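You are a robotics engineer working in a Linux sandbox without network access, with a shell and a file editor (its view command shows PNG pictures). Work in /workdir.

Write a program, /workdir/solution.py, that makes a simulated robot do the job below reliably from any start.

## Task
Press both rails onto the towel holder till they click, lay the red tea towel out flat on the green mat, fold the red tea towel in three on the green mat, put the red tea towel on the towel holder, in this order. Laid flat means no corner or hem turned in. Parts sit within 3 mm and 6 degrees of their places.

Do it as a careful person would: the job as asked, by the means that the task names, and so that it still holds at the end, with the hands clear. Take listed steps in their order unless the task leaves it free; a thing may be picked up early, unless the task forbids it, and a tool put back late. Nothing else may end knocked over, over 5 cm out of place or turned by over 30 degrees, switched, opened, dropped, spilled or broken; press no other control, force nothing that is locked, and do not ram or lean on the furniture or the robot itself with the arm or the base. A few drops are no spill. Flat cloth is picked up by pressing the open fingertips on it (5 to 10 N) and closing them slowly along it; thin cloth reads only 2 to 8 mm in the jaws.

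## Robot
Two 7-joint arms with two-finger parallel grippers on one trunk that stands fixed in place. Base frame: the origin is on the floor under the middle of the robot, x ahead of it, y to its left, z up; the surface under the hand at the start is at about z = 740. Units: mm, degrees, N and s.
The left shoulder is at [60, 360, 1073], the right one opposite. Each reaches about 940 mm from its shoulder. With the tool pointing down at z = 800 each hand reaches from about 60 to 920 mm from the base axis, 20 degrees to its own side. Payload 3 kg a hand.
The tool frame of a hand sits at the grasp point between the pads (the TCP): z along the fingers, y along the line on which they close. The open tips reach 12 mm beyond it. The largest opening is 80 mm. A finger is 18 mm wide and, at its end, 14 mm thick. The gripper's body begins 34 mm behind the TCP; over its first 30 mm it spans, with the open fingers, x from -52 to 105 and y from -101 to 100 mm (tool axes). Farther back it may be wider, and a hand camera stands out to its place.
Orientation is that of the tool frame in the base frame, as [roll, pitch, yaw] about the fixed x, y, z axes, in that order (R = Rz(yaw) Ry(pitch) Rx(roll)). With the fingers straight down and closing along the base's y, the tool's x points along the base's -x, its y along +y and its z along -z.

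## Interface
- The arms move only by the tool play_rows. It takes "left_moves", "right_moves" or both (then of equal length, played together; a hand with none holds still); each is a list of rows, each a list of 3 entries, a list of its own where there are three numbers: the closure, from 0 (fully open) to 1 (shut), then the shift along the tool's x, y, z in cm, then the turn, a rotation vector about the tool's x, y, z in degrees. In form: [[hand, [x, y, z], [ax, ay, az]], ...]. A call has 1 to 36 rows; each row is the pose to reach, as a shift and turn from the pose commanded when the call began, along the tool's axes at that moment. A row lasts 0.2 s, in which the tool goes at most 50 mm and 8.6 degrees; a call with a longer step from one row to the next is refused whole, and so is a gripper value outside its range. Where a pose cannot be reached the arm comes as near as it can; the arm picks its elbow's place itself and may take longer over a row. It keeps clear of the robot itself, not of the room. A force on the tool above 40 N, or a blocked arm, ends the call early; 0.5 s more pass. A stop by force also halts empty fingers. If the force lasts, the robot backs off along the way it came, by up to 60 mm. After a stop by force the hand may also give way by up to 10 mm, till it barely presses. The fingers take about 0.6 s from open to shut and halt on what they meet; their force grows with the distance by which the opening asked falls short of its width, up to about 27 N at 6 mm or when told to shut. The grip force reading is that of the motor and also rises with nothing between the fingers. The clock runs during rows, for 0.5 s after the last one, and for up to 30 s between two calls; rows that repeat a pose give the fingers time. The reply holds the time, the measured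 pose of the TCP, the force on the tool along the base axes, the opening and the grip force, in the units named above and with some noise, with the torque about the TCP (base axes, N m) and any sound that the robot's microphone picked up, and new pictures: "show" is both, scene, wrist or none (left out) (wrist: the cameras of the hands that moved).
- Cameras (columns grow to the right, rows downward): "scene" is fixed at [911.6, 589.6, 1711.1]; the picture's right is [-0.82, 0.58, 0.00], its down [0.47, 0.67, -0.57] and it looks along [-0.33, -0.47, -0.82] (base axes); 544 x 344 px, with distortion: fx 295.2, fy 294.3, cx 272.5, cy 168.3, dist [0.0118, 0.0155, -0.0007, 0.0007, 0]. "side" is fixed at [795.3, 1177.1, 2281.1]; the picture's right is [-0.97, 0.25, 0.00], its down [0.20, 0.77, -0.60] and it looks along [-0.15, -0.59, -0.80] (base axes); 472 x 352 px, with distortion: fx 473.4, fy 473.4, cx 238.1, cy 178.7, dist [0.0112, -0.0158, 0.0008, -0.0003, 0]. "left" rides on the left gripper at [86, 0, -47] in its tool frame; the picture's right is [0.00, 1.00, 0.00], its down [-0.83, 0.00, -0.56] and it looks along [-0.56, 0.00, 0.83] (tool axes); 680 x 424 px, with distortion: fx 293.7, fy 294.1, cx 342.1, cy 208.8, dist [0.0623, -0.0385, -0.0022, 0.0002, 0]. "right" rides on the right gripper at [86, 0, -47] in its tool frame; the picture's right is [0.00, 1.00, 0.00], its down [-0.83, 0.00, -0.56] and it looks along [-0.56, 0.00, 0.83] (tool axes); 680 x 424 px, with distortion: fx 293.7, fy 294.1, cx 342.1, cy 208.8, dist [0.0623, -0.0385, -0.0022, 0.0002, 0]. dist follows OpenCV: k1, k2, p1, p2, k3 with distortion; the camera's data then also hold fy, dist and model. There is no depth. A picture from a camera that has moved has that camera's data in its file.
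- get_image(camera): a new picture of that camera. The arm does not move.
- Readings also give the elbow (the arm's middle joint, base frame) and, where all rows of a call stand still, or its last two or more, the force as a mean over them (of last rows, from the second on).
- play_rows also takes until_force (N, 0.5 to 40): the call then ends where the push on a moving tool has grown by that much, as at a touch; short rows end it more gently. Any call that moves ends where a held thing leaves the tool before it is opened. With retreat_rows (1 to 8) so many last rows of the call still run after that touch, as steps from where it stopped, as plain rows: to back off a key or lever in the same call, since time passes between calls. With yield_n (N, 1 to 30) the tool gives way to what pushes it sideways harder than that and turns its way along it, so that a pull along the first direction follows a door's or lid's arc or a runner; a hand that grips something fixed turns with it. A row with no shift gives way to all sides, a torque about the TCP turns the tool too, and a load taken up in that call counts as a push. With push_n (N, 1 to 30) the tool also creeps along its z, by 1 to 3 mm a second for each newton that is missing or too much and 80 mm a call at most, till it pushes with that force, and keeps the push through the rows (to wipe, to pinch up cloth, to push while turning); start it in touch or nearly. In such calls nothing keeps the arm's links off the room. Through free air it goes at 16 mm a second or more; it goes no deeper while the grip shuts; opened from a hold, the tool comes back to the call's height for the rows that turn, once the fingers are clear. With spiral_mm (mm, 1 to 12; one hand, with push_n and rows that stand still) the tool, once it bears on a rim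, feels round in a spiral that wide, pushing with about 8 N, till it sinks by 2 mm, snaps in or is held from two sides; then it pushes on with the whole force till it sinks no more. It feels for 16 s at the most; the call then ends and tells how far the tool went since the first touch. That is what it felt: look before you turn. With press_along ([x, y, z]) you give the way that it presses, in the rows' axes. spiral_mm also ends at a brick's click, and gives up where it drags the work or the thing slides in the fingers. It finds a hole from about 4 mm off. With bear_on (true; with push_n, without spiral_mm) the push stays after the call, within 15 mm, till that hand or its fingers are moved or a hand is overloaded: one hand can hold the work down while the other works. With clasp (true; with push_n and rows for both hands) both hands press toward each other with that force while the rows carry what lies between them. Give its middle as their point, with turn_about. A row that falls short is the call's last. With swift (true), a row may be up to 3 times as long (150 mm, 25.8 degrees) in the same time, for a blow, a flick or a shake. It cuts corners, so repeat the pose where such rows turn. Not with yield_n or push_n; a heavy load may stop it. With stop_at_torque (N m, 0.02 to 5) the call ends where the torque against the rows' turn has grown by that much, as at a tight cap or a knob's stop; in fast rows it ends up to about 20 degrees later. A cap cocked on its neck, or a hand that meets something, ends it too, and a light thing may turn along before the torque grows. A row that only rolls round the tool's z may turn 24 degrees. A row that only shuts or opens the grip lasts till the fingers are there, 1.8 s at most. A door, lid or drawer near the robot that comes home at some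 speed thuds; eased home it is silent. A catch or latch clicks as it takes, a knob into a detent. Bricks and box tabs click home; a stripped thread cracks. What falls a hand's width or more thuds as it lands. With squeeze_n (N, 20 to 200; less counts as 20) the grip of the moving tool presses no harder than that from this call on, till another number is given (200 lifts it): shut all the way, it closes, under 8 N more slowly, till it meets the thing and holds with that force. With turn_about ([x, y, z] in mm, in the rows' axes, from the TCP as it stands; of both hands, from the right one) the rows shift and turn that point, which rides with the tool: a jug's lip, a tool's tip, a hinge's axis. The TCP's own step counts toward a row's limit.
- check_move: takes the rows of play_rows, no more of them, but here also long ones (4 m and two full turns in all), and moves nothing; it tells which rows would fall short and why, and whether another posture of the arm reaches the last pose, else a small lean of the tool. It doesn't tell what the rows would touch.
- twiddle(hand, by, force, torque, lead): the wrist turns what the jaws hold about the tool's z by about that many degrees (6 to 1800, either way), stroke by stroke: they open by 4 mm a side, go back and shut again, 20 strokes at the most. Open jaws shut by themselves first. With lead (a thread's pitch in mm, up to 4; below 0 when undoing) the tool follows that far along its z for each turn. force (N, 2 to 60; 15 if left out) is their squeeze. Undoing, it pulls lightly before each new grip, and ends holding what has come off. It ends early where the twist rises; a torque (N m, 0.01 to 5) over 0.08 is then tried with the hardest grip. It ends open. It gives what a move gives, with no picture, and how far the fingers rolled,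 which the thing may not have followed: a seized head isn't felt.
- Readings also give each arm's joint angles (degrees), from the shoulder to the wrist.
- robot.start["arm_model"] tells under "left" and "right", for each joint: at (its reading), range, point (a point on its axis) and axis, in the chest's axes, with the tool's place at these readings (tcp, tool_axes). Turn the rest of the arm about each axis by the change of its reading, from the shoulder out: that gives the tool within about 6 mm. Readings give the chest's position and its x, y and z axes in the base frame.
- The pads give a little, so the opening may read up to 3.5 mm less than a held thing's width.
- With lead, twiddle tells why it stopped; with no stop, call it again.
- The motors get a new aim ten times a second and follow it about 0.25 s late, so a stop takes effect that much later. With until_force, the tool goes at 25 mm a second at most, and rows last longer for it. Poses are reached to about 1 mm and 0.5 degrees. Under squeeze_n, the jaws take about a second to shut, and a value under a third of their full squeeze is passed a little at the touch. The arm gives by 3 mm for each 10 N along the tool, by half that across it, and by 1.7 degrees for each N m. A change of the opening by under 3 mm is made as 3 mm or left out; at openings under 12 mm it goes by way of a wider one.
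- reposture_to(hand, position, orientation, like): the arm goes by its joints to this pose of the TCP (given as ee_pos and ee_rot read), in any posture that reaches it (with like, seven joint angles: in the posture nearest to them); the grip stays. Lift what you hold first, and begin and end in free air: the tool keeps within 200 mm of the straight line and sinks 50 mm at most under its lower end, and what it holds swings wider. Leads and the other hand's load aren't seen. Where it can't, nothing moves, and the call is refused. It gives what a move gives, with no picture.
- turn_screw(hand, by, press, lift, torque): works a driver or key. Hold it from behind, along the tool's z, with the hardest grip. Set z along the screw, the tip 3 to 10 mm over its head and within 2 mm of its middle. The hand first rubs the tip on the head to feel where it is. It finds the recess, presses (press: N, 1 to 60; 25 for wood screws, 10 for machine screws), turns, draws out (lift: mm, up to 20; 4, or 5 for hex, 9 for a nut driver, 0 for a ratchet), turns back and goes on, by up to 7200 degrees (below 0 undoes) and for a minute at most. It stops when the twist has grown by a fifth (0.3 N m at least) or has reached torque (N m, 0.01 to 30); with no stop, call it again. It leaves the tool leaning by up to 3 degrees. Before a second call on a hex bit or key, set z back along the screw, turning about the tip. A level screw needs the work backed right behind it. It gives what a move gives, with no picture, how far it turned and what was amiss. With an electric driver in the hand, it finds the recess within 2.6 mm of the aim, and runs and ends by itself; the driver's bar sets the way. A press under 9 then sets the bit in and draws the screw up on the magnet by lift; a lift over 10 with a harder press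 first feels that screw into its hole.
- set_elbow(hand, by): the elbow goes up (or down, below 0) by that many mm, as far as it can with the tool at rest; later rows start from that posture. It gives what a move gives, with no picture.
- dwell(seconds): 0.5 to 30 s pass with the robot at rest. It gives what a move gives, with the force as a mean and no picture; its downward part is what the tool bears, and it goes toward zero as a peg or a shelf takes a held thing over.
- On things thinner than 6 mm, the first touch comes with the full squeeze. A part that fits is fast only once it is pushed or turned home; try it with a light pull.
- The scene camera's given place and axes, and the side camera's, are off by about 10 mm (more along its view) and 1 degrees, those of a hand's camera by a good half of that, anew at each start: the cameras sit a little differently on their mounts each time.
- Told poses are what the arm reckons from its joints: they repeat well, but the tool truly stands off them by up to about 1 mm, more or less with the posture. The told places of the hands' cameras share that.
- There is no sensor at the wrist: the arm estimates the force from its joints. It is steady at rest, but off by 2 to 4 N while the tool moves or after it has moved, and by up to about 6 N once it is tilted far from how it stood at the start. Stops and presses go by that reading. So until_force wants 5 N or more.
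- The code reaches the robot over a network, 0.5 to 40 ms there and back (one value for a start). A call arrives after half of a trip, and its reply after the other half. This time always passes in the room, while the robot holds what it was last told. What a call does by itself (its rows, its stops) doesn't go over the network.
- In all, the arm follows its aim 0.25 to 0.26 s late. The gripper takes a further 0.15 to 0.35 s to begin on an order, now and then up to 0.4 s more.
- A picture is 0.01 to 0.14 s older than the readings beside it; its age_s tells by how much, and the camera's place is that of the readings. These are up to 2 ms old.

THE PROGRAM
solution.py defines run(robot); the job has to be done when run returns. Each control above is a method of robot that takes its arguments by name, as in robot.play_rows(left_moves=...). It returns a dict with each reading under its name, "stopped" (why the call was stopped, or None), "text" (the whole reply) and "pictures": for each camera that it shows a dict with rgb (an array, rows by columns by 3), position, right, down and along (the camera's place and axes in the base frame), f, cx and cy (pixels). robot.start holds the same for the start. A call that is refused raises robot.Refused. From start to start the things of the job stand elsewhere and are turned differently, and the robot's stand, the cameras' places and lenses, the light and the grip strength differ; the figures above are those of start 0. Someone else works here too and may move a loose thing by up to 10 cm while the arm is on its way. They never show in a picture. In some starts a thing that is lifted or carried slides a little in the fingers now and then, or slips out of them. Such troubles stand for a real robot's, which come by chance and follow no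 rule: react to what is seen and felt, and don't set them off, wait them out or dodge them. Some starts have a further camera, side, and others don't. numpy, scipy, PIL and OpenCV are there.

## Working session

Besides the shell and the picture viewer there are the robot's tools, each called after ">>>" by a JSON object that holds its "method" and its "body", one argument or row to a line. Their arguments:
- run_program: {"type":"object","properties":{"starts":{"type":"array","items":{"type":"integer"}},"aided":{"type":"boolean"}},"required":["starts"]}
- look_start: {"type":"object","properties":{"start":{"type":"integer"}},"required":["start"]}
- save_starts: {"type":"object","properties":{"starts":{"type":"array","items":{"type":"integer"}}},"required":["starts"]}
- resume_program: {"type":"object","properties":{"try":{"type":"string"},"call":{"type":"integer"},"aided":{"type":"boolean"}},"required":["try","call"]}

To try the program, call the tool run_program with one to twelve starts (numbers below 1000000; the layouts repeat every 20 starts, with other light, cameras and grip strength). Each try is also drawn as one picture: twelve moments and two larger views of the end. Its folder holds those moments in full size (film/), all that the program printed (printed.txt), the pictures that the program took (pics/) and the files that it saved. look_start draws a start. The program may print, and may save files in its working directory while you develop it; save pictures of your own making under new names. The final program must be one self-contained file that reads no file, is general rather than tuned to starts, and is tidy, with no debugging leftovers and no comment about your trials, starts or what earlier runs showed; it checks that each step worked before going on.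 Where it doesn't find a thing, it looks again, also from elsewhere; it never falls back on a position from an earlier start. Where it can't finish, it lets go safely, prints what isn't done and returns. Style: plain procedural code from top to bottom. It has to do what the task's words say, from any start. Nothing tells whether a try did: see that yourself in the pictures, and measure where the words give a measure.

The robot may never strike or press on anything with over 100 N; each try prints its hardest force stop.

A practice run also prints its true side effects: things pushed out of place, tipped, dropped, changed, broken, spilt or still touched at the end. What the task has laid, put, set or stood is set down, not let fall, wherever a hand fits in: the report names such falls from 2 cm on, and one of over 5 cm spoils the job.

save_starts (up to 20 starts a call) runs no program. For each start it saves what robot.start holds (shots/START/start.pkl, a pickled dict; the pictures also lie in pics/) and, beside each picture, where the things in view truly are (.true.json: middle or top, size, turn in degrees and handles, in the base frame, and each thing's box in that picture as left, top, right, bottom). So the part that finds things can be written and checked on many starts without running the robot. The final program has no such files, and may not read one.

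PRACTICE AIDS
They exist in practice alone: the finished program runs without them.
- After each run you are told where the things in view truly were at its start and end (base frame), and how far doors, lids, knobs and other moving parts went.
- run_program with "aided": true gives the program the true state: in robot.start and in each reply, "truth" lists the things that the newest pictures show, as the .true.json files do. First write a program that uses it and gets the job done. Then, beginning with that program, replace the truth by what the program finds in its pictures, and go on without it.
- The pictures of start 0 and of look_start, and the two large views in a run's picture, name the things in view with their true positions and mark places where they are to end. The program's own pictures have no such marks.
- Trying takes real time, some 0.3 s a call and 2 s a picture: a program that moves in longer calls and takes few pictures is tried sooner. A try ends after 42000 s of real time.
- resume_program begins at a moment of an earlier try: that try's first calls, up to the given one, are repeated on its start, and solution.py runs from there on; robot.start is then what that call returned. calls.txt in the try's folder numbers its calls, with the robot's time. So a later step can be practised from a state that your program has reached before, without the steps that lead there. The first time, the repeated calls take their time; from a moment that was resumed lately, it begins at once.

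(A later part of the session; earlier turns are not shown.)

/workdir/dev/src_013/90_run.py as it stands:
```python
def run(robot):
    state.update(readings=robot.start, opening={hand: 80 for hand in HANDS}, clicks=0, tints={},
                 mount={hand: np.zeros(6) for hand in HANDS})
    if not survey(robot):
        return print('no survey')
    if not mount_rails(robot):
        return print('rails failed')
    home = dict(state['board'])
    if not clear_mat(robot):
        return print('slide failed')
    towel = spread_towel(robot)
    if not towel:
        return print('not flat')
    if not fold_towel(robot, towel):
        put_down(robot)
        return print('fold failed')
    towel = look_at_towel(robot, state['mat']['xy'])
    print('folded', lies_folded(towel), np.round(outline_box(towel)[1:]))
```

```bash
cd /workdir; grep -a -n -m1 -A32 "> carry_stack" runs/057_start141/log.txt | cut -c1-250 | grep -v "lies_folded\|look_at"; for s in 143 147 159; do echo "== $s"; grep -a -n -B2 -E "stopped" runs/057_start$s/log.txt | grep -a -B2 -E "stopped" | grep -a -v "changed by as much" | grep -a -B1 -A0 "stopped" | cut -c1-330; done
```

```text
375: 622.6 1132     > carry_stack ({xy:[590.5, 135.1] opened:0.33 cut_off:False})
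376- 622.6 1132       > scoop ([589.5, 242.4] [-0.0, 1.0] 0.88)
377- 626.2 1135         ! call 282 {} r [586.9, 240.2, 810.3] F[0.0, 0.5, -1.5] w79.9 miss 53  ['right hand out of reach, approached as far as the arm can: row 1 (row 1: the arm is stretched; short by 26.0 mm and 0.0 degrees)']
378- 629.1 1136         ! call 283 {'push_n': 10} r [586.5, 238.7, 788.7] F[0.4, 0.0, 0.0] w40.0 miss 22  ['right hand out of reach, approached as far as the arm can: row 7 (row 7: the arm is stretched; short by 0.0 mm and 0.0 degrees)']
379- 630.3 1137         ! call 284 {} r [586.4, 238.6, 788.7] F[-0.4, -0.6, -0.7] w0.0 miss 56  ['right hand out of reach, approached as far as the arm can: row 1 (row 1: the arm is stretched; short by 20.0 mm and 0.0 degrees)']
380- 630.3 1137       < scoop False w 14.1 0.0
381- 630.3 1137     < carry_stack False w 14.1 0.0
383- 634.9 1141       photo v52 right call 288 0.36 [[664, 270, 741], [670, 9, 742], [521, -2, 743], [513, 268, 754]]
387- 634.9 1141     > carry_stack ({xy:[590.7, 135.0] opened:0.33 cut_off:False})
388- 634.9 1141       > scoop ([589.5, 242.4] [-0.0, 1.0] 0.86)
389- 637.2 1142         ! call 289 {} r [588.5, 241.9, 854.2] F[0.9, 0.2, -1.4] w79.9 miss 44  ['right hand out of reach, approached as far as the arm can: row 8 (row 8: the arm is stretched; short by 4.0 mm and 0.0 degrees)']
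390- 637.2 1142       < scoop False w 14.1 79.9
391- 637.2 1142     < carry_stack False w 14.1 79.9
393- 639.9 1145       photo v53 right call 291 0.36 [[664, 270, 741], [670, 9, 742], [521, -2, 743], [513, 268, 754]]
397- 639.9 1145     > carry_stack ({xy:[590.6, 135.1] opened:0.33 cut_off:False})
398- 639.9 1145       > scoop ([589.5, 242.4] [-0.0, 1.0] 0.88)
399- 642.4 1146         ! call 292 {} r [587.5, 241.6, 839.7] F[1.6, 1.5, -0.7] w79.5 miss 30  ['right hand out of reach, approached as far as the arm can: row 9 (row 9: the arm is stretched; short by 30.0 mm and 0.0 degrees)']
400- 642.4 1146       < scoop False w 14.1 79.5
401- 642.4 1146     < carry_stack False w 14.1 79.5
402- 642.4 1146   < stow_towel {xy:[590.6, 135.1] opened:0.33 cut_off:False} w 14.1 79.5
405- 642.4 1146   > on_holder ()
406- 642.4 1146   < on_holder False w 14.1 79.5
== 143
127- 216.9  477       > hang ({left:-77.4 right:97.6} [370.0, 50.0] 1040.0 240)
128: 222.1  494         ! call 99 {'until_force': 5} l [369.3, 261.5, 1039.9] F[-2.2, 0.3, -0.3] w4.2 r [369.8, -160.5, 1040.2] F[0.0, 2.6, -2.8] w0.0 miss 30 stopped in row 8 (right hand): the held thing left the tool; the commanded pose is now the []
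--
726-1228.6 2660   > pinch ({left:([468.4, 255.8] -92.7) right:([472.9, -165.7] 92.8)} 56)
727:1234.9 2670     ! call 526 {'push_n': 8} l [469.3, 253.8, 755.8] F[-1.1, -0.2, -1.4] w42.8 r [473.6, -164.4, 755.7] F[1.7, -0.5, -1.5] w43.2 miss 2 stopped in row 5 (left hand): the force on the tool passed its limit at 64 N (the readings []
728:1237.5 2682     ! call 527 {'push_n': 8} l [469.3, 253.1, 755.7] F[-1.7, -0.3, -1.1] w2.5 r [474.6, -164.6, 755.4] F[-0.1, -0.6, 0.2] w2.5 miss 1 stopped in row 3 (left hand): the force on the tool passed its limit at 52 N (the readings []
--
900-1507.0 3521   > pinch ({left:([480.4, 254.3] -91.9) right:([481.9, -162.7] 90.8)} 56)
901:1514.1 3531     ! call 646 {'push_n': 8} l [481.1, 252.2, 755.2] F[-4.5, 0.8, 25.6] w44.8 r [482.1, -162.6, 755.0] F[0.7, 0.6, 0.3] w43.8 miss 3 stopped in row 5 (left hand): the force on the tool passed its limit at 60 N (the readings []
902-1517.4 3545     ! call 647 {'push_n': 8} l [480.6, 252.3, 755.8] F[-1.6, -0.1, -0.6] w2.5 r [482.9, -162.5, 754.6] F[-3.0, 0.7, 8.2] w2.5 miss 1  []
903:1518.0 3548     ! call 648 {} l [480.9, 252.1, 755.5] F[-0.8, -0.3, 2.3] w2.5 r [482.6, -162.3, 755.0] F[-0.2, 0.6, 0.3] w2.5 miss 12 stopped in row 1 (left hand): the force on the tool passed its limit at 54 N (the readings []
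== 147
244- 422.5  908     > pinch ({left:([668.8, 221.9] -38.9)})
245: 434.4  928       ! call 176 {'push_n': 8} l [669.7, 219.4, 754.5] F[0.0, 1.3, 0.8] w8.8 miss 4 stopped in row 8 (left hand): the held thing left the tool; the commanded pose is now the  []
--
315- 560.3 1200   > pinch ({left:([446.8, 256.4] -83.9) right:([506.8, -160.6] 95.3)} 56)
316: 569.8 1216     ! call 225 {'push_n': 8} l [446.8, 254.4, 755.3] F[0.8, 1.4, 1.3] w2.6 r [507.3, -158.8, 756.2] F[1.3, 0.0, 1.1] w3.1 miss 3 stopped in row 9 (left hand): the force on the tool passed its limit at 48 N (the readings []
== 159
494- 833.4 1602       ! call 360 {'push_n': 8} l [472.2, 135.3, 755.8] F[0.7, -0.3, 7.8] w1.2 miss 2  []
495: 834.3 1604       ! call 361 {} l [470.6, 135.8, 764.2] F[0.5, -1.3, -1.4] w0.4 miss 4 stopped in row 2 (left hand): the held thing left the tool; the commanded pose is now the  []
--
636-1092.2 2062     > pinch ({left:([383.5, 150.9] -92.2)})
637:1099.3 2070       ! call 466 {'push_n': 8} l [384.3, 148.0, 755.7] F[-0.2, -1.8, 0.4] w44.8 miss 2 stopped in row 5 (left hand): the force on the tool passed its limit at 62 N (the readings []
638:1100.7 2073       ! call 467 {'push_n': 8} l [384.9, 148.3, 755.0] F[-0.8, -2.1, 4.1] w4.8 miss 1 stopped in row 1 (left hand): the force on the tool passed its limit at 66 N (the readings []
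```

```bash
cd /workdir; wc -l src/*.py; cat src/10_head.py; cat src/20_motion.py
```

```text
   75 src/10_head.py
  282 src/20_motion.py
  240 src/30_vision.py
  328 src/40_rails.py
  312 src/50_cloth_vision.py
  287 src/60_cloth.py
   64 src/90_run.py
 1588 total
"""Mounts the rails on the towel holder, spreads and folds the tea towel, and lays it on the holder.

Lengths are in mm and angles in degrees, in the robot's base frame.
"""
import itertools

import cv2
import numpy as np
from scipy.optimize import least_squares
from scipy.spatial.transform import Rotation

TABLE = 740.0
MAT = (340.0, 510.0, 0.0)           # sizes: along a thing's own axis, across it, height
BOARD = (310.0, 220.0, 14.0)
BAR = (220.0, 18.0, 18.0)
BOARD_TOP = TABLE + BOARD[2]
FOOT = 30.0                         # a rail's bar stands on two feet of this height
BAR_HEIGHT = BOARD_TOP + FOOT + BAR[2] / 2
SEATED = BAR_HEIGHT - 6             # the tool's height when it holds a mounted rail
SEAT = 100.0                        # from the holder's axis to a row of pegs
FEELING = [(0, 0, 0), (0, 1.7, 0), (0, -1.7, 0), (1.7, 0, 0), (-1.7, 0, 0), (0, 0, 1), (0, 0, -1), (1.7, 1.7, 0),
           (-1.7, -1.7, 0), (1.7, -1.7, 0), (-1.7, 1.7, 0), (0, 3.4, 0), (0, -3.4, 0), (3.4, 0, 0), (-3.4, 0, 0)]
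FEET = 70.0                         # from a rail's middle to its feet
WALL = 640.0                        # how far the table reaches to the right of the mat's middle
FRONT = 215.0                       # and how far toward the robot
FROM_INSIDE = 80.0                  # yaws round this one keep the right wrist away from the wall
LONG, SHORT = 450.0, 280.0          # the towel's hems
FOLDING = [(0, 296), (160, 140), (112, 127), (68, 92), (42, 50), (33, 23)]      # from the lowest hem: onward, up
LANDING = [(-30, 59), (-56, 26), (-60, 19), (0, 19)]        # of a held hem, from its last place: onward, up
DIAGONAL_LANDING = [(0, 50), (0, 17)]
CRAMPED = 385.0                     # nearer to its shoulder than this a hand presses only if nothing else can be gripped
APART = 215.0                       # a hand that works alone keeps at least this far from the other
PATIENCE = 1800.0                   # seconds after which the towel isn't taken up anew
BUNCHED = 0.41                      # share of the towel that shows while its corners are still several layers thick
OPEN = 0.6                          # share of the towel that shows once only its hems are still amiss
KINKED, MISSING = 30, 60            # misfits given to a corner that lacks only its tip, and to one that doesn't show
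ONE_LAYER = 3.3                     # the jaws read less than this on a pinch of a single layer
RED = -1.15                         # tint level below which the towel begins
HANDS = ('left', 'right')
CAMERAS_OUT = {'left': -90, 'right': 90}      # yaws of two hands that hold cloth side by side
SHOULDER = {'left': np.array([60.0, 360.0, 1073.0]), 'right': np.array([60.0, -360.0, 1073.0])}
UPPER_ARM_ROLL = {'left': 90, 'right': 45}    # past this the elbow swings out, on the right toward the wall
USUAL_POSTURE = {'left': [-20, -25, 0, 140, 0, 65, -20], 'right': [0, -25, 0, 140, 0, 65, 0]}

state = {}                          # latest readings, grip orders and camera corrections


# ---------------------------------------------------------------- geometry

def unit(v):
    v = np.asarray(v, float)
    return v / max(np.linalg.norm(v), 1e-9)


def heading(v):
    return float(np.degrees(np.arctan2(v[1], v[0])))


def way(angle):
    return np.array([np.cos(np.radians(angle)), np.sin(np.radians(angle))])


def nearest_turn(angle, wanted, period=180):
    return (angle - wanted + period / 2) % period - period / 2 + wanted


def at(xy, z):
    return np.array([xy[0], xy[1], z], float)


def down(yaw=0.0, pitch=0.0, roll=0.0):
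    """Fingers down, the camera's side away from `yaw`; pitch tips the fingers back under the camera."""
    return Rotation.from_euler('ZYX', [yaw, pitch, roll], degrees=True).as_matrix() @ np.diag([-1.0, 1.0, -1.0])


# ---------------------------------------------------------------- moving

def pose(hand):
    readings = state['readings']
    return (np.array(readings[hand + '_ee_pos'], float),
            Rotation.from_euler('xyz', readings[hand + '_ee_rot'], degrees=True).as_matrix())


def gap(hand):
    return state['readings'][hand + '_width']


def holds(*hands):
    return all(gap(hand) > 1.0 and state['opening'][hand] == 0 for hand in hands)


def spare_reach(hand, position, axes):
    """How much farther the arm could stretch or fold at this pose of the tool."""
    arm = position - 207 * axes[:, 2] - SHOULDER[hand]
    along = arm @ axes[:, 2]
    wrist = np.hypot(np.linalg.norm(arm - along * axes[:, 2]) - 88, along)
    return min(705 - wrist, wrist - 255)


def may_press(hand, xy):
    return np.linalg.norm(xy - SHOULDER[hand][:2], axis=-1) > state['cramped']


def clear_of_other(hand, xy):
    other = HANDS[hand == 'left']
    place, room = (pose(other)[0], APART) if holds(other) else (parked(other)[0], APART + 35)
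    return np.linalg.norm(xy - place[:2]) > room


def easy_yaw(hand, xy):
    """The yaw at which the wrist is near the middle of its range."""
    return heading(xy[:2] - SHOULDER[hand][:2]) + (-30 if hand == 'left' else 30)


def within_turn(hand, xy, yaw):
    return abs(nearest_turn(yaw - easy_yaw(hand, xy), 0, 360)) < 148


def yaw_of(axes):
    return heading(axes[:2, 1]) - 90


def spun(axes, angle):
    return Rotation.from_euler('z', angle, degrees=True).as_matrix() @ axes


def leanings(hand, position, yaw):
    """Poses with the fingers down but pointing more and more outward or inward."""
    outward = unit(position[:2] - SHOULDER[hand][:2])
    return [(position, Rotation.from_rotvec([lean * outward[1], -lean * outward[0], 0], degrees=True).as_matrix() @ down(yaw))
            for lean in sorted(range(-30, 46, 5), key=abs)]


def over_rails(xy, yaw, camera_side=116):
    """Whether the gripper's body, out to that far on the camera's side, is over a rail with the fingers at these places."""
    over = np.zeros(np.size(xy) // 2, bool)
    for rail, along in itertools.product(state['rails'], np.linspace(-BAR[0] / 2, BAR[0] / 2, 9)):
        offset = np.reshape(xy, (-1, 2)) - rail['xy'] - along * way(rail['yaw'])
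        over |= (offset @ way(yaw) > -64) & (offset @ way(yaw) < camera_side) & (np.abs(offset @ way(yaw + 90)) < 113)
    return over


def pitchings(hand, position, yaw):
    """Poses with the fingertips level and the hand pitched more and more, as far as table and rails allow."""
    cramped = position[2] < 780 and over_rails(position[:2], yaw)[0]
    return [(position, down(yaw, pitch)) for pitch in (0, -5, 5, -10, 10, -15, 15, -19, 20, 25, 30) if pitch > 15 or not cramped]


def arm_shape(hand, position, axes):
    """The wrist's bend at this pose with the elbow up, and rows of middle and radius that stand for arm and gripper."""
    flange = position - 207 * axes[:, 2]
    arm = flange - SHOULDER[hand]
    outward = unit(arm - (arm @ axes[:, 2]) * axes[:, 2])
    wrist = flange - 88 * outward
    line, length = unit(wrist - SHOULDER[hand]), np.clip(np.linalg.norm(wrist - SHOULDER[hand]), 150, 715)
    along = (327 ** 2 - 393 ** 2 + length ** 2) / (2 * length)
    elbow = SHOULDER[hand] + along * line + np.sqrt(327 ** 2 - along ** 2) * unit([0, 0, 1] - line[2] * line)
    inner = np.cross(axes[:, 2], outward) * (1 if hand == 'left' else -1)
    balls = [(elbow + s * (wrist - elbow) + aside * inner, radius) for s, aside, radius in
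             ((0, 0, 70), (0.2, 0, 62), (0.4, 15, 62), (0.55, 65, 42), (0.7, 80, 38), (0.85, 80, 42), (1, 80, 52), (1, 0, 52))]
    balls += [(position - back * axes[:, 2], 46) for back in (115, 160, 205, 250)]
    balls += [(position + axes @ [x, y, -62], 35) for x, y in ((0, -70), (0, -25), (0, 25), (0, 70), (72, 0), (-22, 0))]
    return (heading([(wrist - elbow) @ axes[:, 2], (wrist - elbow) @ outward]) - 12,
            np.array([np.r_[middle, radius] for middle, radius in balls]))


def arm_gap(one, other):
    return (np.linalg.norm(one[:, None, :3] - other[:, :3], axis=2) - one[:, None, 3] - other[:, 3]).min()


def easiest(options):
    """Of each hand's poses the first that lie within reach and keep the arms apart, and by how much they miss that.

    A nearly straight wrist and an elbow behind the shoulder are avoided too, since the arm may swing round there.
    """
    rated = [[(min(spare_reach(hand, *option) - 8, 0), rank, *arm_shape(hand, *option), option)
              for rank, option in enumerate(poses)] for hand, poses in options.items()]
    best = None
    for choice in itertools.product(*rated):
        misses, ranks, bends, balls, poses = zip(*choice)
        miss = sum(misses) + (min(arm_gap(*balls) - 35, 0) if len(balls) == 2 else 0)
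        merit = miss - 0.1 * sum(ranks) + 0.1 * sum(min(bend - 14, 0) for bend in bends)
        merit += 0.04 * sum(min(shape[0, 0] - 75, 0) for shape in balls)
        if best is None or merit > best[0]:
            best = merit, dict(zip(options, poses)), -miss
    return best[1:]


def leaning(hand, position, yaw):
    return easiest({hand: leanings(hand, position, yaw)})[0][hand]


def pitched(hand, position, yaw):
    return easiest({hand: pitchings(hand, position, yaw)})[0][hand]


def play(robot, rows, **options):
    """Plays rows of (position, axes, opening) in the base frame, one list for each hand that moves."""
    moves = {}
    for hand, poses in rows.items():
        start, axes = pose(hand)
        moves[hand + '_moves'] = [[float(1 - opening / 80), ((position - start) @ axes / 10).tolist(),
                                   Rotation.from_matrix(axes.T @ turned).as_rotvec(degrees=True).tolist()]
                                  for position, turned, opening in poses]
    reply = state['readings'] = robot.play_rows(**moves, **options)
    for hand, poses in rows.items():
        state['opening'][hand] = poses[-1][2]
    heard = ' '.join(line for line in reply['text'].splitlines() if line.startswith('heard'))
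    state['clicks'] += 'snap' in heard or 'click' in heard
    state['popped'] |= 'pop' in heard
    return not reply['stopped']


def travel(robot, step=45, rest=0, **named):
    """Takes hands through equally many waypoints (position, axes[, opening]); False if it was stopped."""
    routes = {hand: named.pop(hand) for hand in HANDS if hand in named}
    last = {hand: pose(hand) + (state['opening'][hand],) for hand in routes}
    rows = {hand: [] for hand in routes}
    for goals in zip(*routes.values()):
        goals = {hand: (tuple(goal) + last[hand][2:])[:3] for hand, goal in zip(routes, goals)}
        shifts = {hand: goal[0] - last[hand][0] for hand, goal in goals.items()}
        turns = {hand: Rotation.from_matrix(last[hand][1].T @ goal[1]).as_rotvec() for hand, goal in goals.items()}
        count = int(0.99 + max(max(np.linalg.norm(shifts[hand]) / step, np.degrees(np.linalg.norm(turns[hand])) / 8)
                               for hand in routes))
        for hand, goal in goals.items():
            rows[hand] += [(last[hand][0] + s * shifts[hand],
                            last[hand][1] @ Rotation.from_rotvec(s * turns[hand]).as_matrix(), goal[2])
                           for s in np.arange(1, count + 1) / count]
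        last = goals
    rows = {hand: poses + [last[hand]] * max(rest, not poses) for hand, poses in rows.items()}
    if not play(robot, {hand: poses[:36] for hand, poses in rows.items()}, **named):
        return False
    remaining = {hand: poses[36:] for hand, poses in rows.items() if len(poses) > 36}
    return not remaining or travel(robot, 49, **remaining, **named)


def lift_off(robot, hands):
    """Takes the fingertips off what they press on, slowly at first so that it doesn't spring."""
    here = {hand: pose(hand) + (state['opening'][hand],) for hand in hands}
    play(robot, {hand: [(position + [0, 0, rise], axes, opening) for rise in (1.5, 3, 5, 12, 40, 80)]
                 for hand, (position, axes, opening) in here.items()})


def let_go(robot, hands, opening=50, rise=70):
    here = {hand: pose(hand) for hand in hands}
    play(robot, {hand: [(position, axes, opening)] for hand, (position, axes) in here.items()})
    travel(robot, **{hand: [(position + [0, 0, 15], axes), (position + [0, 0, rise], axes)]
                     for hand, (position, axes) in here.items()})


def press_and_slide(robot, touch, axes, shift, opening, force):
    """Presses the right fingertips on a thing and slides it over the table."""
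    if not go_alone(robot, 'right', (touch + [0, 0, 90], axes, opening)):
        return
    travel(robot, right=[(touch + [0, 0, 12], axes)])
    travel(robot, step=4, until_force=6, right=[(touch - [0, 0, 8], axes)])
    position = pose('right')[0]
    steps = np.r_[0, 0, 0, np.linspace(0, 1, 2 + min(int(np.linalg.norm(shift) / 10), 28)), 1, 1]
    play(robot, {'right': [(position + s * at(shift, 0), axes, opening) for s in steps]}, push_n=force)
    lift_off(robot, ['right'])


def parked(hand):
    return at((440, 480 if hand == 'left' else -370), 1030), down(0, 25), 14


def viewpoint(hand, xy, yaw, height):
    """The pose from which the hand's camera sees a place on the table past the nearly shut fingers."""
    for pitch in range(23, -26, -4):
        axes = down(yaw, pitch)
        sight = axes @ [-0.39, 0, 0.92]
        position = at(xy, TABLE) + sight * height / sight[2] - axes @ [86, 0, -47]
        if spare_reach(hand, position, axes) > 10:
            break
    return position, axes, 14


def raise_elbow(robot, hand):
    """Brings an elbow that has swung out sideways back over the arm."""
    outward = unit(pose(hand)[0][:2] - SHOULDER[hand][:2])
    elbow = np.array(state['readings'][hand + '_elbow'])[:2] - SHOULDER[hand][:2]
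    if abs(elbow @ [-outward[1], outward[0]]) > 140:
        state['readings'] = robot.set_elbow(hand=hand, by=250)


def unroll(robot, hand, upper_limit=180):
    """Parks an empty hand by way of its joints if its forearm has rolled over or its upper arm past a limit; True if it did."""
    joints = state['readings'][hand + '_joint angles']
    if abs(joints[4]) < 115 and abs(joints[2]) < upper_limit or holds(hand):
        return False
    position, axes = pose(hand)
    if position[2] < 895:
        travel(robot, **{hand: [(at(position, 900), axes)]})
    position, axes, _ = parked(hand)
    try:
        state['readings'] = robot.reposture_to(hand=hand, position=position.tolist(), like=USUAL_POSTURE[hand],
                                               orientation=Rotation.from_matrix(axes).as_euler('xyz', degrees=True).tolist())
    except robot.Refused:
        return False
    return True


def drawn_apart(places):
    """The two hands' places, moved out to their own sides till one arm can pass the other."""
    left, right = places['left'], places['right']
    low = min(right[1], max((left[1] + right[1]) / 2 - 170, -400))
    return {hand: np.array([max(places[hand][0], 370), y, places[hand][2]])
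            for hand, y in zip(HANDS, (max(left[1], low + 340), low))}


def route_between(goals):
    """Waypoints to one pose for each hand: above the rails, clear of each other and with the wrists within their range."""
    starts = {hand: at(pose(hand)[0], max(pose(hand)[0][2], 850)) for hand in goals}
    leaving, nearing = starts, {hand: at(goal[0], max(goal[0][2], 850)) for hand, goal in goals.items()}
    if len(goals) == 2:
        leaving, nearing = drawn_apart(leaving), drawn_apart(nearing)
    routes = {}
    for hand, goal in goals.items():
        position, axes = pose(hand)
        turn = (nearest_turn(yaw_of(goal[1]), easy_yaw(hand, goal[0]), 360)
                - nearest_turn(yaw_of(axes), easy_yaw(hand, position), 360))
        halfway = Rotation.from_matrix([spun(axes, turn / 2), spun(goal[1], -turn / 2)]).mean().as_matrix()
        routes[hand] = [(starts[hand], axes), (leaving[hand], axes), ((leaving[hand] + nearing[hand]) / 2, halfway, goal[2]),
                        (nearing[hand], goal[1]), goal]
    return routes


def go(robot, **goals):
    """Moves empty hands to one pose each; False if they didn't get there."""
    for hand in goals:
        unroll(robot, hand, UPPER_ARM_ROLL[hand])
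    for _ in range(2):
        arrived = travel(robot, rest=1, **route_between(goals))
        for hand in goals:
            raise_elbow(robot, hand)
        if not any([unroll(robot, hand) for hand in goals]):
            break
    return arrived and all(np.linalg.norm(pose(hand)[0] - goal[0]) < 25 for hand, goal in goals.items())


def go_alone(robot, hand, goal):
    """Moves one hand to a pose while the other, unless it holds something, stands aside."""
    other = HANDS[hand == 'left']
    if holds(other) or np.linalg.norm(pose(other)[0] - parked(other)[0]) < 30:
        return go(robot, **{hand: goal})
    return go(robot, **{hand: goal, other: parked(other)})


def photo(robot, hand):
    return make_view(robot.get_image(camera=hand)['pictures'][hand], hand, *pose(hand), gap(hand))


def look(robot, hand, xy, yaw, height):
    go_alone(robot, hand, viewpoint(hand, xy, yaw, height))
    return photo(robot, hand)
```

```bash
cd /workdir; cat src/90_run.py; sed -n 1,420p src/60_cloth.py
```

```text
# ---------------------------------------------------------------- the job

def stow_towel(robot, towel):
    """Slides the holder back beside the folded towel and lays that on it; returns how the towel lies then."""
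    short = max(state['home'][1] + holder_reach()[1] + 20 - towel['rim'][:, 1].min(), 0)
    if not move_holder(robot, state['home'] + short * unit(state['board']['xy'] - state['home'])):
        return None
    for _ in range(3):
        towel = look_at_towel(robot, towel['xy'], 'right')
        if not towel or not lies_folded(towel, 25) or off_mat(towel) > 30:
            break
        carried = carry_stack(robot, towel)
        put_down(robot)
        if carried:
            look_at_holder(robot)
            return look_at_towel(robot, state['board']['xy'], 'right', BOARD_TOP + 6)
    return towel


def do_job(robot):
    """Goes through the steps in their order; returns what is left undone, or None."""
    if not survey(robot):
        return 'the mat or the holder was not found, so nothing was begun'
    if not mount_rails(robot):
        return 'the rails are not both clicked on; the towel was not begun'
    if not move_holder(robot, clear_place()):
        return 'the holder could not be slid clear of the mat; the towel was not begun'
    undone, xy, failures = 'the towel is not folded in three and on the holder', state['mat']['xy'] + [0, MAT[1] / 2], 0
    for _ in range(6):
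        towel = spread_towel(robot, xy)
        if not towel:
            undone = 'the towel is not laid flat, folded or on the holder'
            break
        kinked = not lies_flat(towel, 0)
        folded = fold_towel(robot, towel, failures)
        failures += not folded
        put_down(robot)
        xy = state['mat']['xy']
        towel = folded and look_at_towel(robot, xy + [0, 60])
        if towel and lies_folded(towel) and off_mat(towel) < 2:
            towel = stow_towel(robot, towel)
            if not towel:
                break
            if lies_folded(towel, 25) and on_holder(towel):
                undone = 'the tip of a corner stayed turned in when the towel was laid out' if kinked else None
                break
            xy = towel['xy']
    astray = np.linalg.norm(state['board']['xy'] - state['home']) > 35
    if (astray or state['popped']) and not move_holder(robot, state['home'] if astray else state['board']['xy']):
        return (undone + '; ' if undone else '') + 'the holder is not back in its place with both rails on'
    return undone


def run(robot):
    state.clear()
    state.update(readings=robot.start, opening={hand: 80 for hand in HANDS}, clicks=0, clicked=set(), popped=False,
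                 cramped=CRAMPED, rails=[], tints={}, mount={hand: np.zeros(6) for hand in HANDS})
    try:
        undone = do_job(robot)
    except robot.Refused as refusal:
        undone = f'the job broke off at a refused move ({refusal})'
    put_down(robot)
    go(robot, **{hand: parked(hand) for hand in HANDS})
    print(f'Not done: {undone}.' if undone else 'Done: both rails clicked on, the towel folded in three and on the holder.')
# ---------------------------------------------------------------- handling the towel

def touch_down(robot, poses, opening):
    """Brings the open fingertips down to these poses on the cloth."""
    farthest = max(touch[0] for touch, _ in poses.values())
    above = {hand: (touch + [0, 0, 45 if touch[0] < farthest - 100 else 95], axes, opening)
             for hand, (touch, axes) in poses.items()}
    if not (go(robot, **above) if len(above) == 2 else go_alone(robot, *next(iter(above.items())))):
        return False
    return travel(robot, **{hand: [(touch + [0, 0, rise], axes) for rise in (28, 14, 5, 0)]
                            for hand, (touch, axes) in poses.items()})


def pinch(robot, spots, opening=60):
    """Presses the open fingertips on the cloth and shuts them along it."""
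    if not touch_down(robot, pinch_poses(spots)[0], opening):
        return False
    for shares in ((1, 1, 1, 1, 0.8, 0.6, 0.4, 0.2, 0, 0), (0, 0, 0)):
        if play(robot, {hand: [pose(hand) + (opening * share,) for share in shares] for hand in spots}, push_n=8):
            break
    travel(robot, rest=1, **{hand: [(pose(hand)[0] + [0, 0, 12], pose(hand)[1])] for hand in spots})
    return holds(*spots)


def draw_hem(robot, spots, shifts):
    """Presses the open fingertips on a hem and slides it over the mat, which pulls the ridges out of the towel."""
    lasts, _ = pinch_poses({hand: (xy + shifts[hand], yaw) for hand, (xy, yaw) in spots.items()})
    if touch_down(robot, {hand: (last - at(shifts[hand], 0), axes) for hand, (last, axes) in lasts.items()}, 60):
        longest = max(np.linalg.norm(shift) for shift in shifts.values())
        pace = 14 if all(may_press(hand, last[:2]) for hand, (last, _) in lasts.items()) else 7
        steps = np.r_[0, 0, 0, np.linspace(0, 1, min(6 + int(longest / pace), 33))]
        play(robot, {hand: [(pose(hand)[0] + s * at(shift, 0), pose(hand)[1], 60) for s in steps]
                     for hand, shift in shifts.items()}, push_n=7)
    lift_off(robot, HANDS)


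def put_down(robot):
    """Lowers whatever cloth is still held to the table, away from its edge and from the holder, and opens both hands."""
    high = [hand for hand in HANDS if holds(hand) and pose(hand)[0][2] > surface(pose(hand)[0][:2]) + 45]
    if high:
        middle = state['mat']['xy']
        places = np.array([pose(hand)[0] for hand in high])
        shift = np.array([np.clip(middle[0] + 20, 500, 640) - places[:, 0].mean(), max(middle[1] - 150 - places[:, 1].min(), 0), 0])
        for hand in HANDS:
            if hand not in high and not holds(hand):
                go(robot, **{hand: parked(hand)})
        for step in (40, 20):
            routes = {hand: [leaning(hand, place + shift, yaw_of(pose(hand)[1])),
                             pitched(hand, at(place + shift, TABLE + 28), yaw_of(pose(hand)[1]))]
                      for hand, place in zip(high, places)}
            if max(pose(hand)[0][2] for hand in high) > TABLE + 45:
                travel(robot, step=step, **routes)
                places = np.array([pose(hand)[0] for hand in high])
                shift = np.array([40, 0, 0])
    shut = [hand for hand in HANDS if state['opening'][hand] == 0]
    if shut:
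        let_go(robot, shut, 60)


def grip_tip(robot, hand, towel, tip):
    """Pinches the towel as near to a point of its rim as both fingertips fit, and farther in if that fails."""
    for attempt in range(3):
        spot = towel and tip_spot(towel, hand, tip, 5 + 25 * attempt)
        if not spot:
            break
        if pinch(robot, {hand: spot}, opening=56 + 6 * attempt):
            return True
        let_go(robot, [hand], 60)
        towel = spot_towel(look(robot, hand, spot[0], 0, 400))
    return False


def hang_and_trail(robot, hand):
    """Lets the towel hang from one hand, then lays it in a band toward that hand's side; returns where the band begins."""
    middle = state['mat']['xy']
    if hand == 'left':
        yaw, first, last = -70, middle[1] / 2 - 60, middle[1] / 2 + 450
    else:
        yaw, first, last = 70, min(middle[1] + 280, 215), max(middle[1] - 230, state['board']['xy'][1] + holder_reach()[0] + 105)
    begin = np.array([np.clip(middle[0] - 20, 470, 570), first])
    position, axes = pose(hand)
    lifted = at(position, 1050) + 0.3 * at(begin - position[:2], 0)
    route = [(position + [0, 0, 60], axes), leaning(hand, lifted, easy_yaw(hand, lifted)), leaning(hand, at(begin, 1275), yaw)]
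    if travel(robot, rest=3, **{hand: route}) and holds(hand):
        if travel(robot, **{hand: [pitched(hand, at((begin[0], last), 775), yaw)]}) and holds(hand):
            return begin
    return None


def carry_both(robot, turns, places, **options):
    """Takes both hands through (middle, z, half their distance, yaw), each turned by its own angle from that yaw."""
    route = []
    for middle, z, half, yaw in places:
        tilted = pitchings if z < 800 else leanings
        route.append(easiest({hand: tilted(hand, at(middle + side * half * way(yaw + 90), z), yaw + turns[hand])
                              for hand, side in zip(HANDS, (1, -1))})[0])
    if not travel(robot, **options, **{hand: [poses[hand] for poses in route] for hand in HANDS}):
        return False
    return holds(*HANDS) and all(np.linalg.norm(pose(hand)[0] - route[-1][hand][0]) < 25 for hand in HANDS)


def between_hands():
    """The middle between the hands, half their distance, and the way they face."""
    left, right = pose('left')[0][:2], pose('right')[0][:2]
    return (left + right) / 2, np.linalg.norm(left - right) / 2, nearest_turn(heading(left - right) - 90, 0, 360)


def hang(robot, turns, place, top, widest):
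    """Lifts what both hands hold till it hangs free over a place and draws it taut; half its width, or None if it slipped."""
    middle, half, yaw = between_hands()
    half = min(half, widest - 15)
    if not carry_both(robot, turns, [(middle + s * (place - middle), z, half, yaw * turned) for s, z, turned in
                                     ((0.1, 830, 0.8), (0.45, (top + 860) / 2, 0.4), (0.85, top + 15, 0), (1, top, 0))],
                      step=40, rest=1):
        return None
    slack = carry_both(robot, turns, [(place, top, widest, 0)], step=5, until_force=5)
    return between_hands()[1] - (0 if slack else 3) if holds(*HANDS) else None


def hang_and_lay(robot, turns, widest, height, end, onward, landing):
    """Lets the towel hang from both hands at a height and lays it down along x or against it, till they are at `end`."""
    half = hang(robot, turns, end - [onward * (height - 5), 0], TABLE + height, widest)
    places = [(end + [onward * along, 0], TABLE + up, half, 0) for along, up in landing]
    return bool(half) and carry_both(robot, turns, places[:1], step=35) and carry_both(robot, turns, places[1:], step=12)


def lay_flat(robot, length, onward, y):
    """Lays the towel across the work place, at that y, from the hem of that length whose corners the hands hold.

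    The hands come down backward, which makes the flap beyond their pinches fall outward, and then draw the slack out.
    """
    end = np.array([work_place()[0] + onward * SHORT / 2, y])
    hang_and_lay(robot, CAMERAS_OUT, length / 2 - 8, 280 if length == LONG else 415, end, onward, LANDING)


def take_first_tip(robot, towel, spurned):
    """Pinches a tip of the towel and returns the hand, or None; a tip that wouldn't be gripped joins the spurned ones."""
    hand, tip = first_tip(towel, spurned) or (None, None)
    if hand and not grip_tip(robot, hand, towel, tip):
        spurned.append(tip)
        return None
    spurned.clear()
    state['cramped'] = CRAMPED if hand else state['cramped'] - 25
    return hand


def open_out(robot, hand):
    """Works the towel that one hand holds toward a lie in which a hem shows.

    Hung by any part and trailed, the towel ends in a corner. Held there too, it hangs folded on the line between
    the hands, and laid down like that it shows other corners with their hems. If it is too short for both hands,
    it is first hung by that corner.
    """
    other, side = ('right', 1) if hand == 'left' else ('left', -1)
    for last_try in (False, True):
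        begin = hang_and_trail(robot, hand)
        towel = begin is not None and holder_aside() and spot_towel(look(robot, other, begin + [0, side * 110], 0, 400))
        if not towel:
            return
        corner = towel['rim'][np.argmin(side * towel['rim'][:, 1])]
        if grip_tip(robot, other, towel, corner):
            break
        put_down(robot)
        if last_try or not grip_tip(robot, hand, towel, corner):
            return
    turns = {hand: nearest_turn(yaw_of(pose(hand)[1]) - between_hands()[2], CAMERAS_OUT[hand], 360) for hand in HANDS}
    hang_and_lay(robot, turns, 240, 300, np.array([work_place()[0] + 90, 50]), 1, DIAGONAL_LANDING)


def spread_towel(robot, xy):
    """Works the towel till it lies flat on the mat; returns how it lies then, or None."""
    last_way, lays, open_lays, draws, spurned = 0, 0, 0, 0, []
    while state['readings']['time_s'] < PATIENCE and state['cramped'] > CRAMPED - 110:
        towel = look_at_towel(robot, xy)
        flat = towel and lies_flat(towel, open_lays // 6)
        if not towel or flat and off_mat(towel) < 2:
            return towel
        if not holder_aside() and np.linalg.norm(towel['xy'] - state['board']['xy']) > 200:
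            if not move_holder(robot, clear_place()):
                break
            continue
        may_draw = holder_aside() and draws < 2 + 2 * flat
        may_lay = holder_aside() and lays < (8 if towel['opened'] > OPEN else 3)
        drawing = may_draw and hem_to_draw(towel, state['mat']['xy'] if flat else work_place(), last_way)
        hem = may_lay and not drawing and choose_hem(towel, last_way)
        xy = towel['xy']
        if drawing:
            draw_hem(robot, *drawing)
            draws += 1
        elif hem:
            spots, length, onward = hem
            lays, open_lays, draws = lays + 1, open_lays + (towel['opened'] > OPEN), 0
            if pinch(robot, spots, 56):
                y = work_place()[1] if length == LONG and towel['opened'] > OPEN else max(work_place()[1], 0)
                lay_flat(robot, length, onward, y)
                last_way, xy = onward * (length == LONG), np.array([work_place()[0] + 20, y + 20])
        else:
            last_way, lays, draws = 0, 0, 0
            hand = take_first_tip(robot, towel, spurned)
            if hand:
                open_out(robot, hand)
                xy = np.array([work_place()[0] + 20, 50])
        put_down(robot)
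    return None


def fold_towel(robot, towel, failures):
    """Lifts the towel at a third of its length, lays its long end on the mat and the two other thirds back over that."""
    choices = fold_pinches(towel)
    if not choices or not pinch(robot, choices[failures % len(choices)]):
        return False
    held, _, facing = between_hands()
    onward = -np.sign((towel['xy'] - held) @ way(facing)) * way(0)
    middle = state['mat']['xy']
    hem = middle + [np.clip(520 - middle[0], -50, 50), 80] - LONG / 6 * onward
    half = hang(robot, CAMERAS_OUT, hem - 28 * onward, TABLE + 320, SHORT / 2)
    if not half or not carry_both(robot, CAMERAS_OUT, [(hem + along * onward, TABLE + height, half, 0)
                                                       for along, height in FOLDING], step=20):
        return False
    here = {hand: pose(hand) for hand in HANDS}
    play(robot, {hand: [(position + at(-onward * shift, rise), axes, 30) for shift, rise in
                        ((0, 0), (13, 1), (26, 2), (38, 3), (47, 20), (47, 60))]
                 for hand, (position, axes) in here.items()})
    return True


def carry_plan(towel):
    """Which end of the folded towel to take and at which yaw, and the way and yaw for laying it on the holder."""
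    middle, _, _, angle = outline_box(towel)
    strip = towel['points'][np.abs((towel['points'] - middle) @ way(angle + 90)) < 15] - middle
    board, plans = state['board'], []
    for lead, onward, flip in itertools.product((angle, angle + 180), (board['yaw'], board['yaw'] + 180), (-90, 90)):
        grip = middle + ((strip @ way(lead)).max() - 31) * way(lead)
        begin, end = (board['xy'] + s * way(onward) for s in (-200, 145))
        yaws = [nearest_turn(course + flip, easy_yaw('right', xy), 360) for course, xy in ((lead, grip), (onward, end))]
        strain = max(abs(yaw - easy_yaw('right', xy)) for yaw, xy in zip(yaws, (grip, end)))
        spare = min(spare_reach('right', at(xy, z), down(0)) for xy, z in
                    ((grip, TABLE + 20), (begin, BOARD_TOP + 265), (end, BOARD_TOP + 20)))
        room = min(room_at_wall(xy, yaws[1]) for xy in (begin, end)) - 10 - 200 * over_rails(grip, yaws[0])[0]
        plans.append((min(spare, 10) + 3 * min(room, 0) - max(strain, 90) - 0.05 * abs(yaws[1] - yaws[0]),
                      (grip, way(lead), yaws[0], way(onward), yaws[1])))
    return max(plans, key=lambda item: item[0])[1]


def scoop(robot, grip, outward, yaw):
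    """Pinches the folded towel with one fingertip on the mat just past its end, which turns all layers up between the pads."""
    axes = down(yaw, 0, -2.5 * np.sign(outward @ way(yaw + 90)))
    if not go_alone(robot, 'right', (at(grip, TABLE + 70), axes, 80)):
        return False
    travel(robot, right=[(at(grip, TABLE + z), axes) for z in (45, 33, 24, 17)])
    play(robot, {'right': [pose('right') + (width,) for width in (80, 80, 80, 70, 60, 50, 40, 30, 20, 10, 0, 0)]}, push_n=10)
    travel(robot, step=25, rest=1, right=[(at(grip, TABLE + 30), axes), (at(grip - 25 * outward, TABLE + 100), axes)])
    return holds('right')


def lay_end(robot, xy, onward, yaw):
    """Draws the held end of the folded towel down to a place, and lets the part between the pads fall onward."""
    z, axes = surface(xy) + 19, down(yaw, 8)
    route = [(at(xy - back * onward, z + rise), down(yaw, pitch)) for back, rise, pitch in ((45, 40, 0), (12, 14, 5), (0, 0, 8))]
    if not travel(robot, step=25, rest=1, right=route) or not holds('right'):
        return False
    play(robot, {'right': [(at(xy + on * onward, z + rise), axes, width) for on, rise, width in
                           ((0, 0, 70), (4, 1, 70), (12, 2, 70), (20, 3, 70), (20, 3, 70), (26, 18, 70), (42, 28, 70), (50, 70, 70))]})
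    return True


def carry_stack(robot, towel):
    """Lifts the folded towel by one end and draws it onto the holder between the rails; False if it slipped.

    The lower end brushes over the board's edge on its way in, so that its corners don't turn under.
    """
    grip, outward, yaw, onward, last_yaw = carry_plan(towel)
    if not scoop(robot, grip, outward, yaw):
        return False
    if gap('right') < ONE_LAYER:
        lay_end(robot, grip + 5 * outward, outward, yaw)
        return False
    middle, end = towel['xy'], state['board']['xy'] + 96 * onward
    top, begin = BAR_HEIGHT + 275, end - 292 * onward
    route = [(at(middle, top - 70), yaw)]
    route += [(at(middle + s * (begin - middle), top), yaw + s * (last_yaw - yaw)) for s in np.sin(np.linspace(0, np.pi / 2, 21)) ** 2]
    route += [(at(begin, BOARD_TOP + 265), last_yaw)]
    if not travel(robot, step=35, rest=5, right=[leaning('right', place, turn) for place, turn in route]) or not holds('right'):
        return False
    travel(robot, step=25, right=[(at(begin + 76 * onward, BOARD_TOP + 226), down(last_yaw))])
    return lay_end(robot, end, onward, last_yaw)
```

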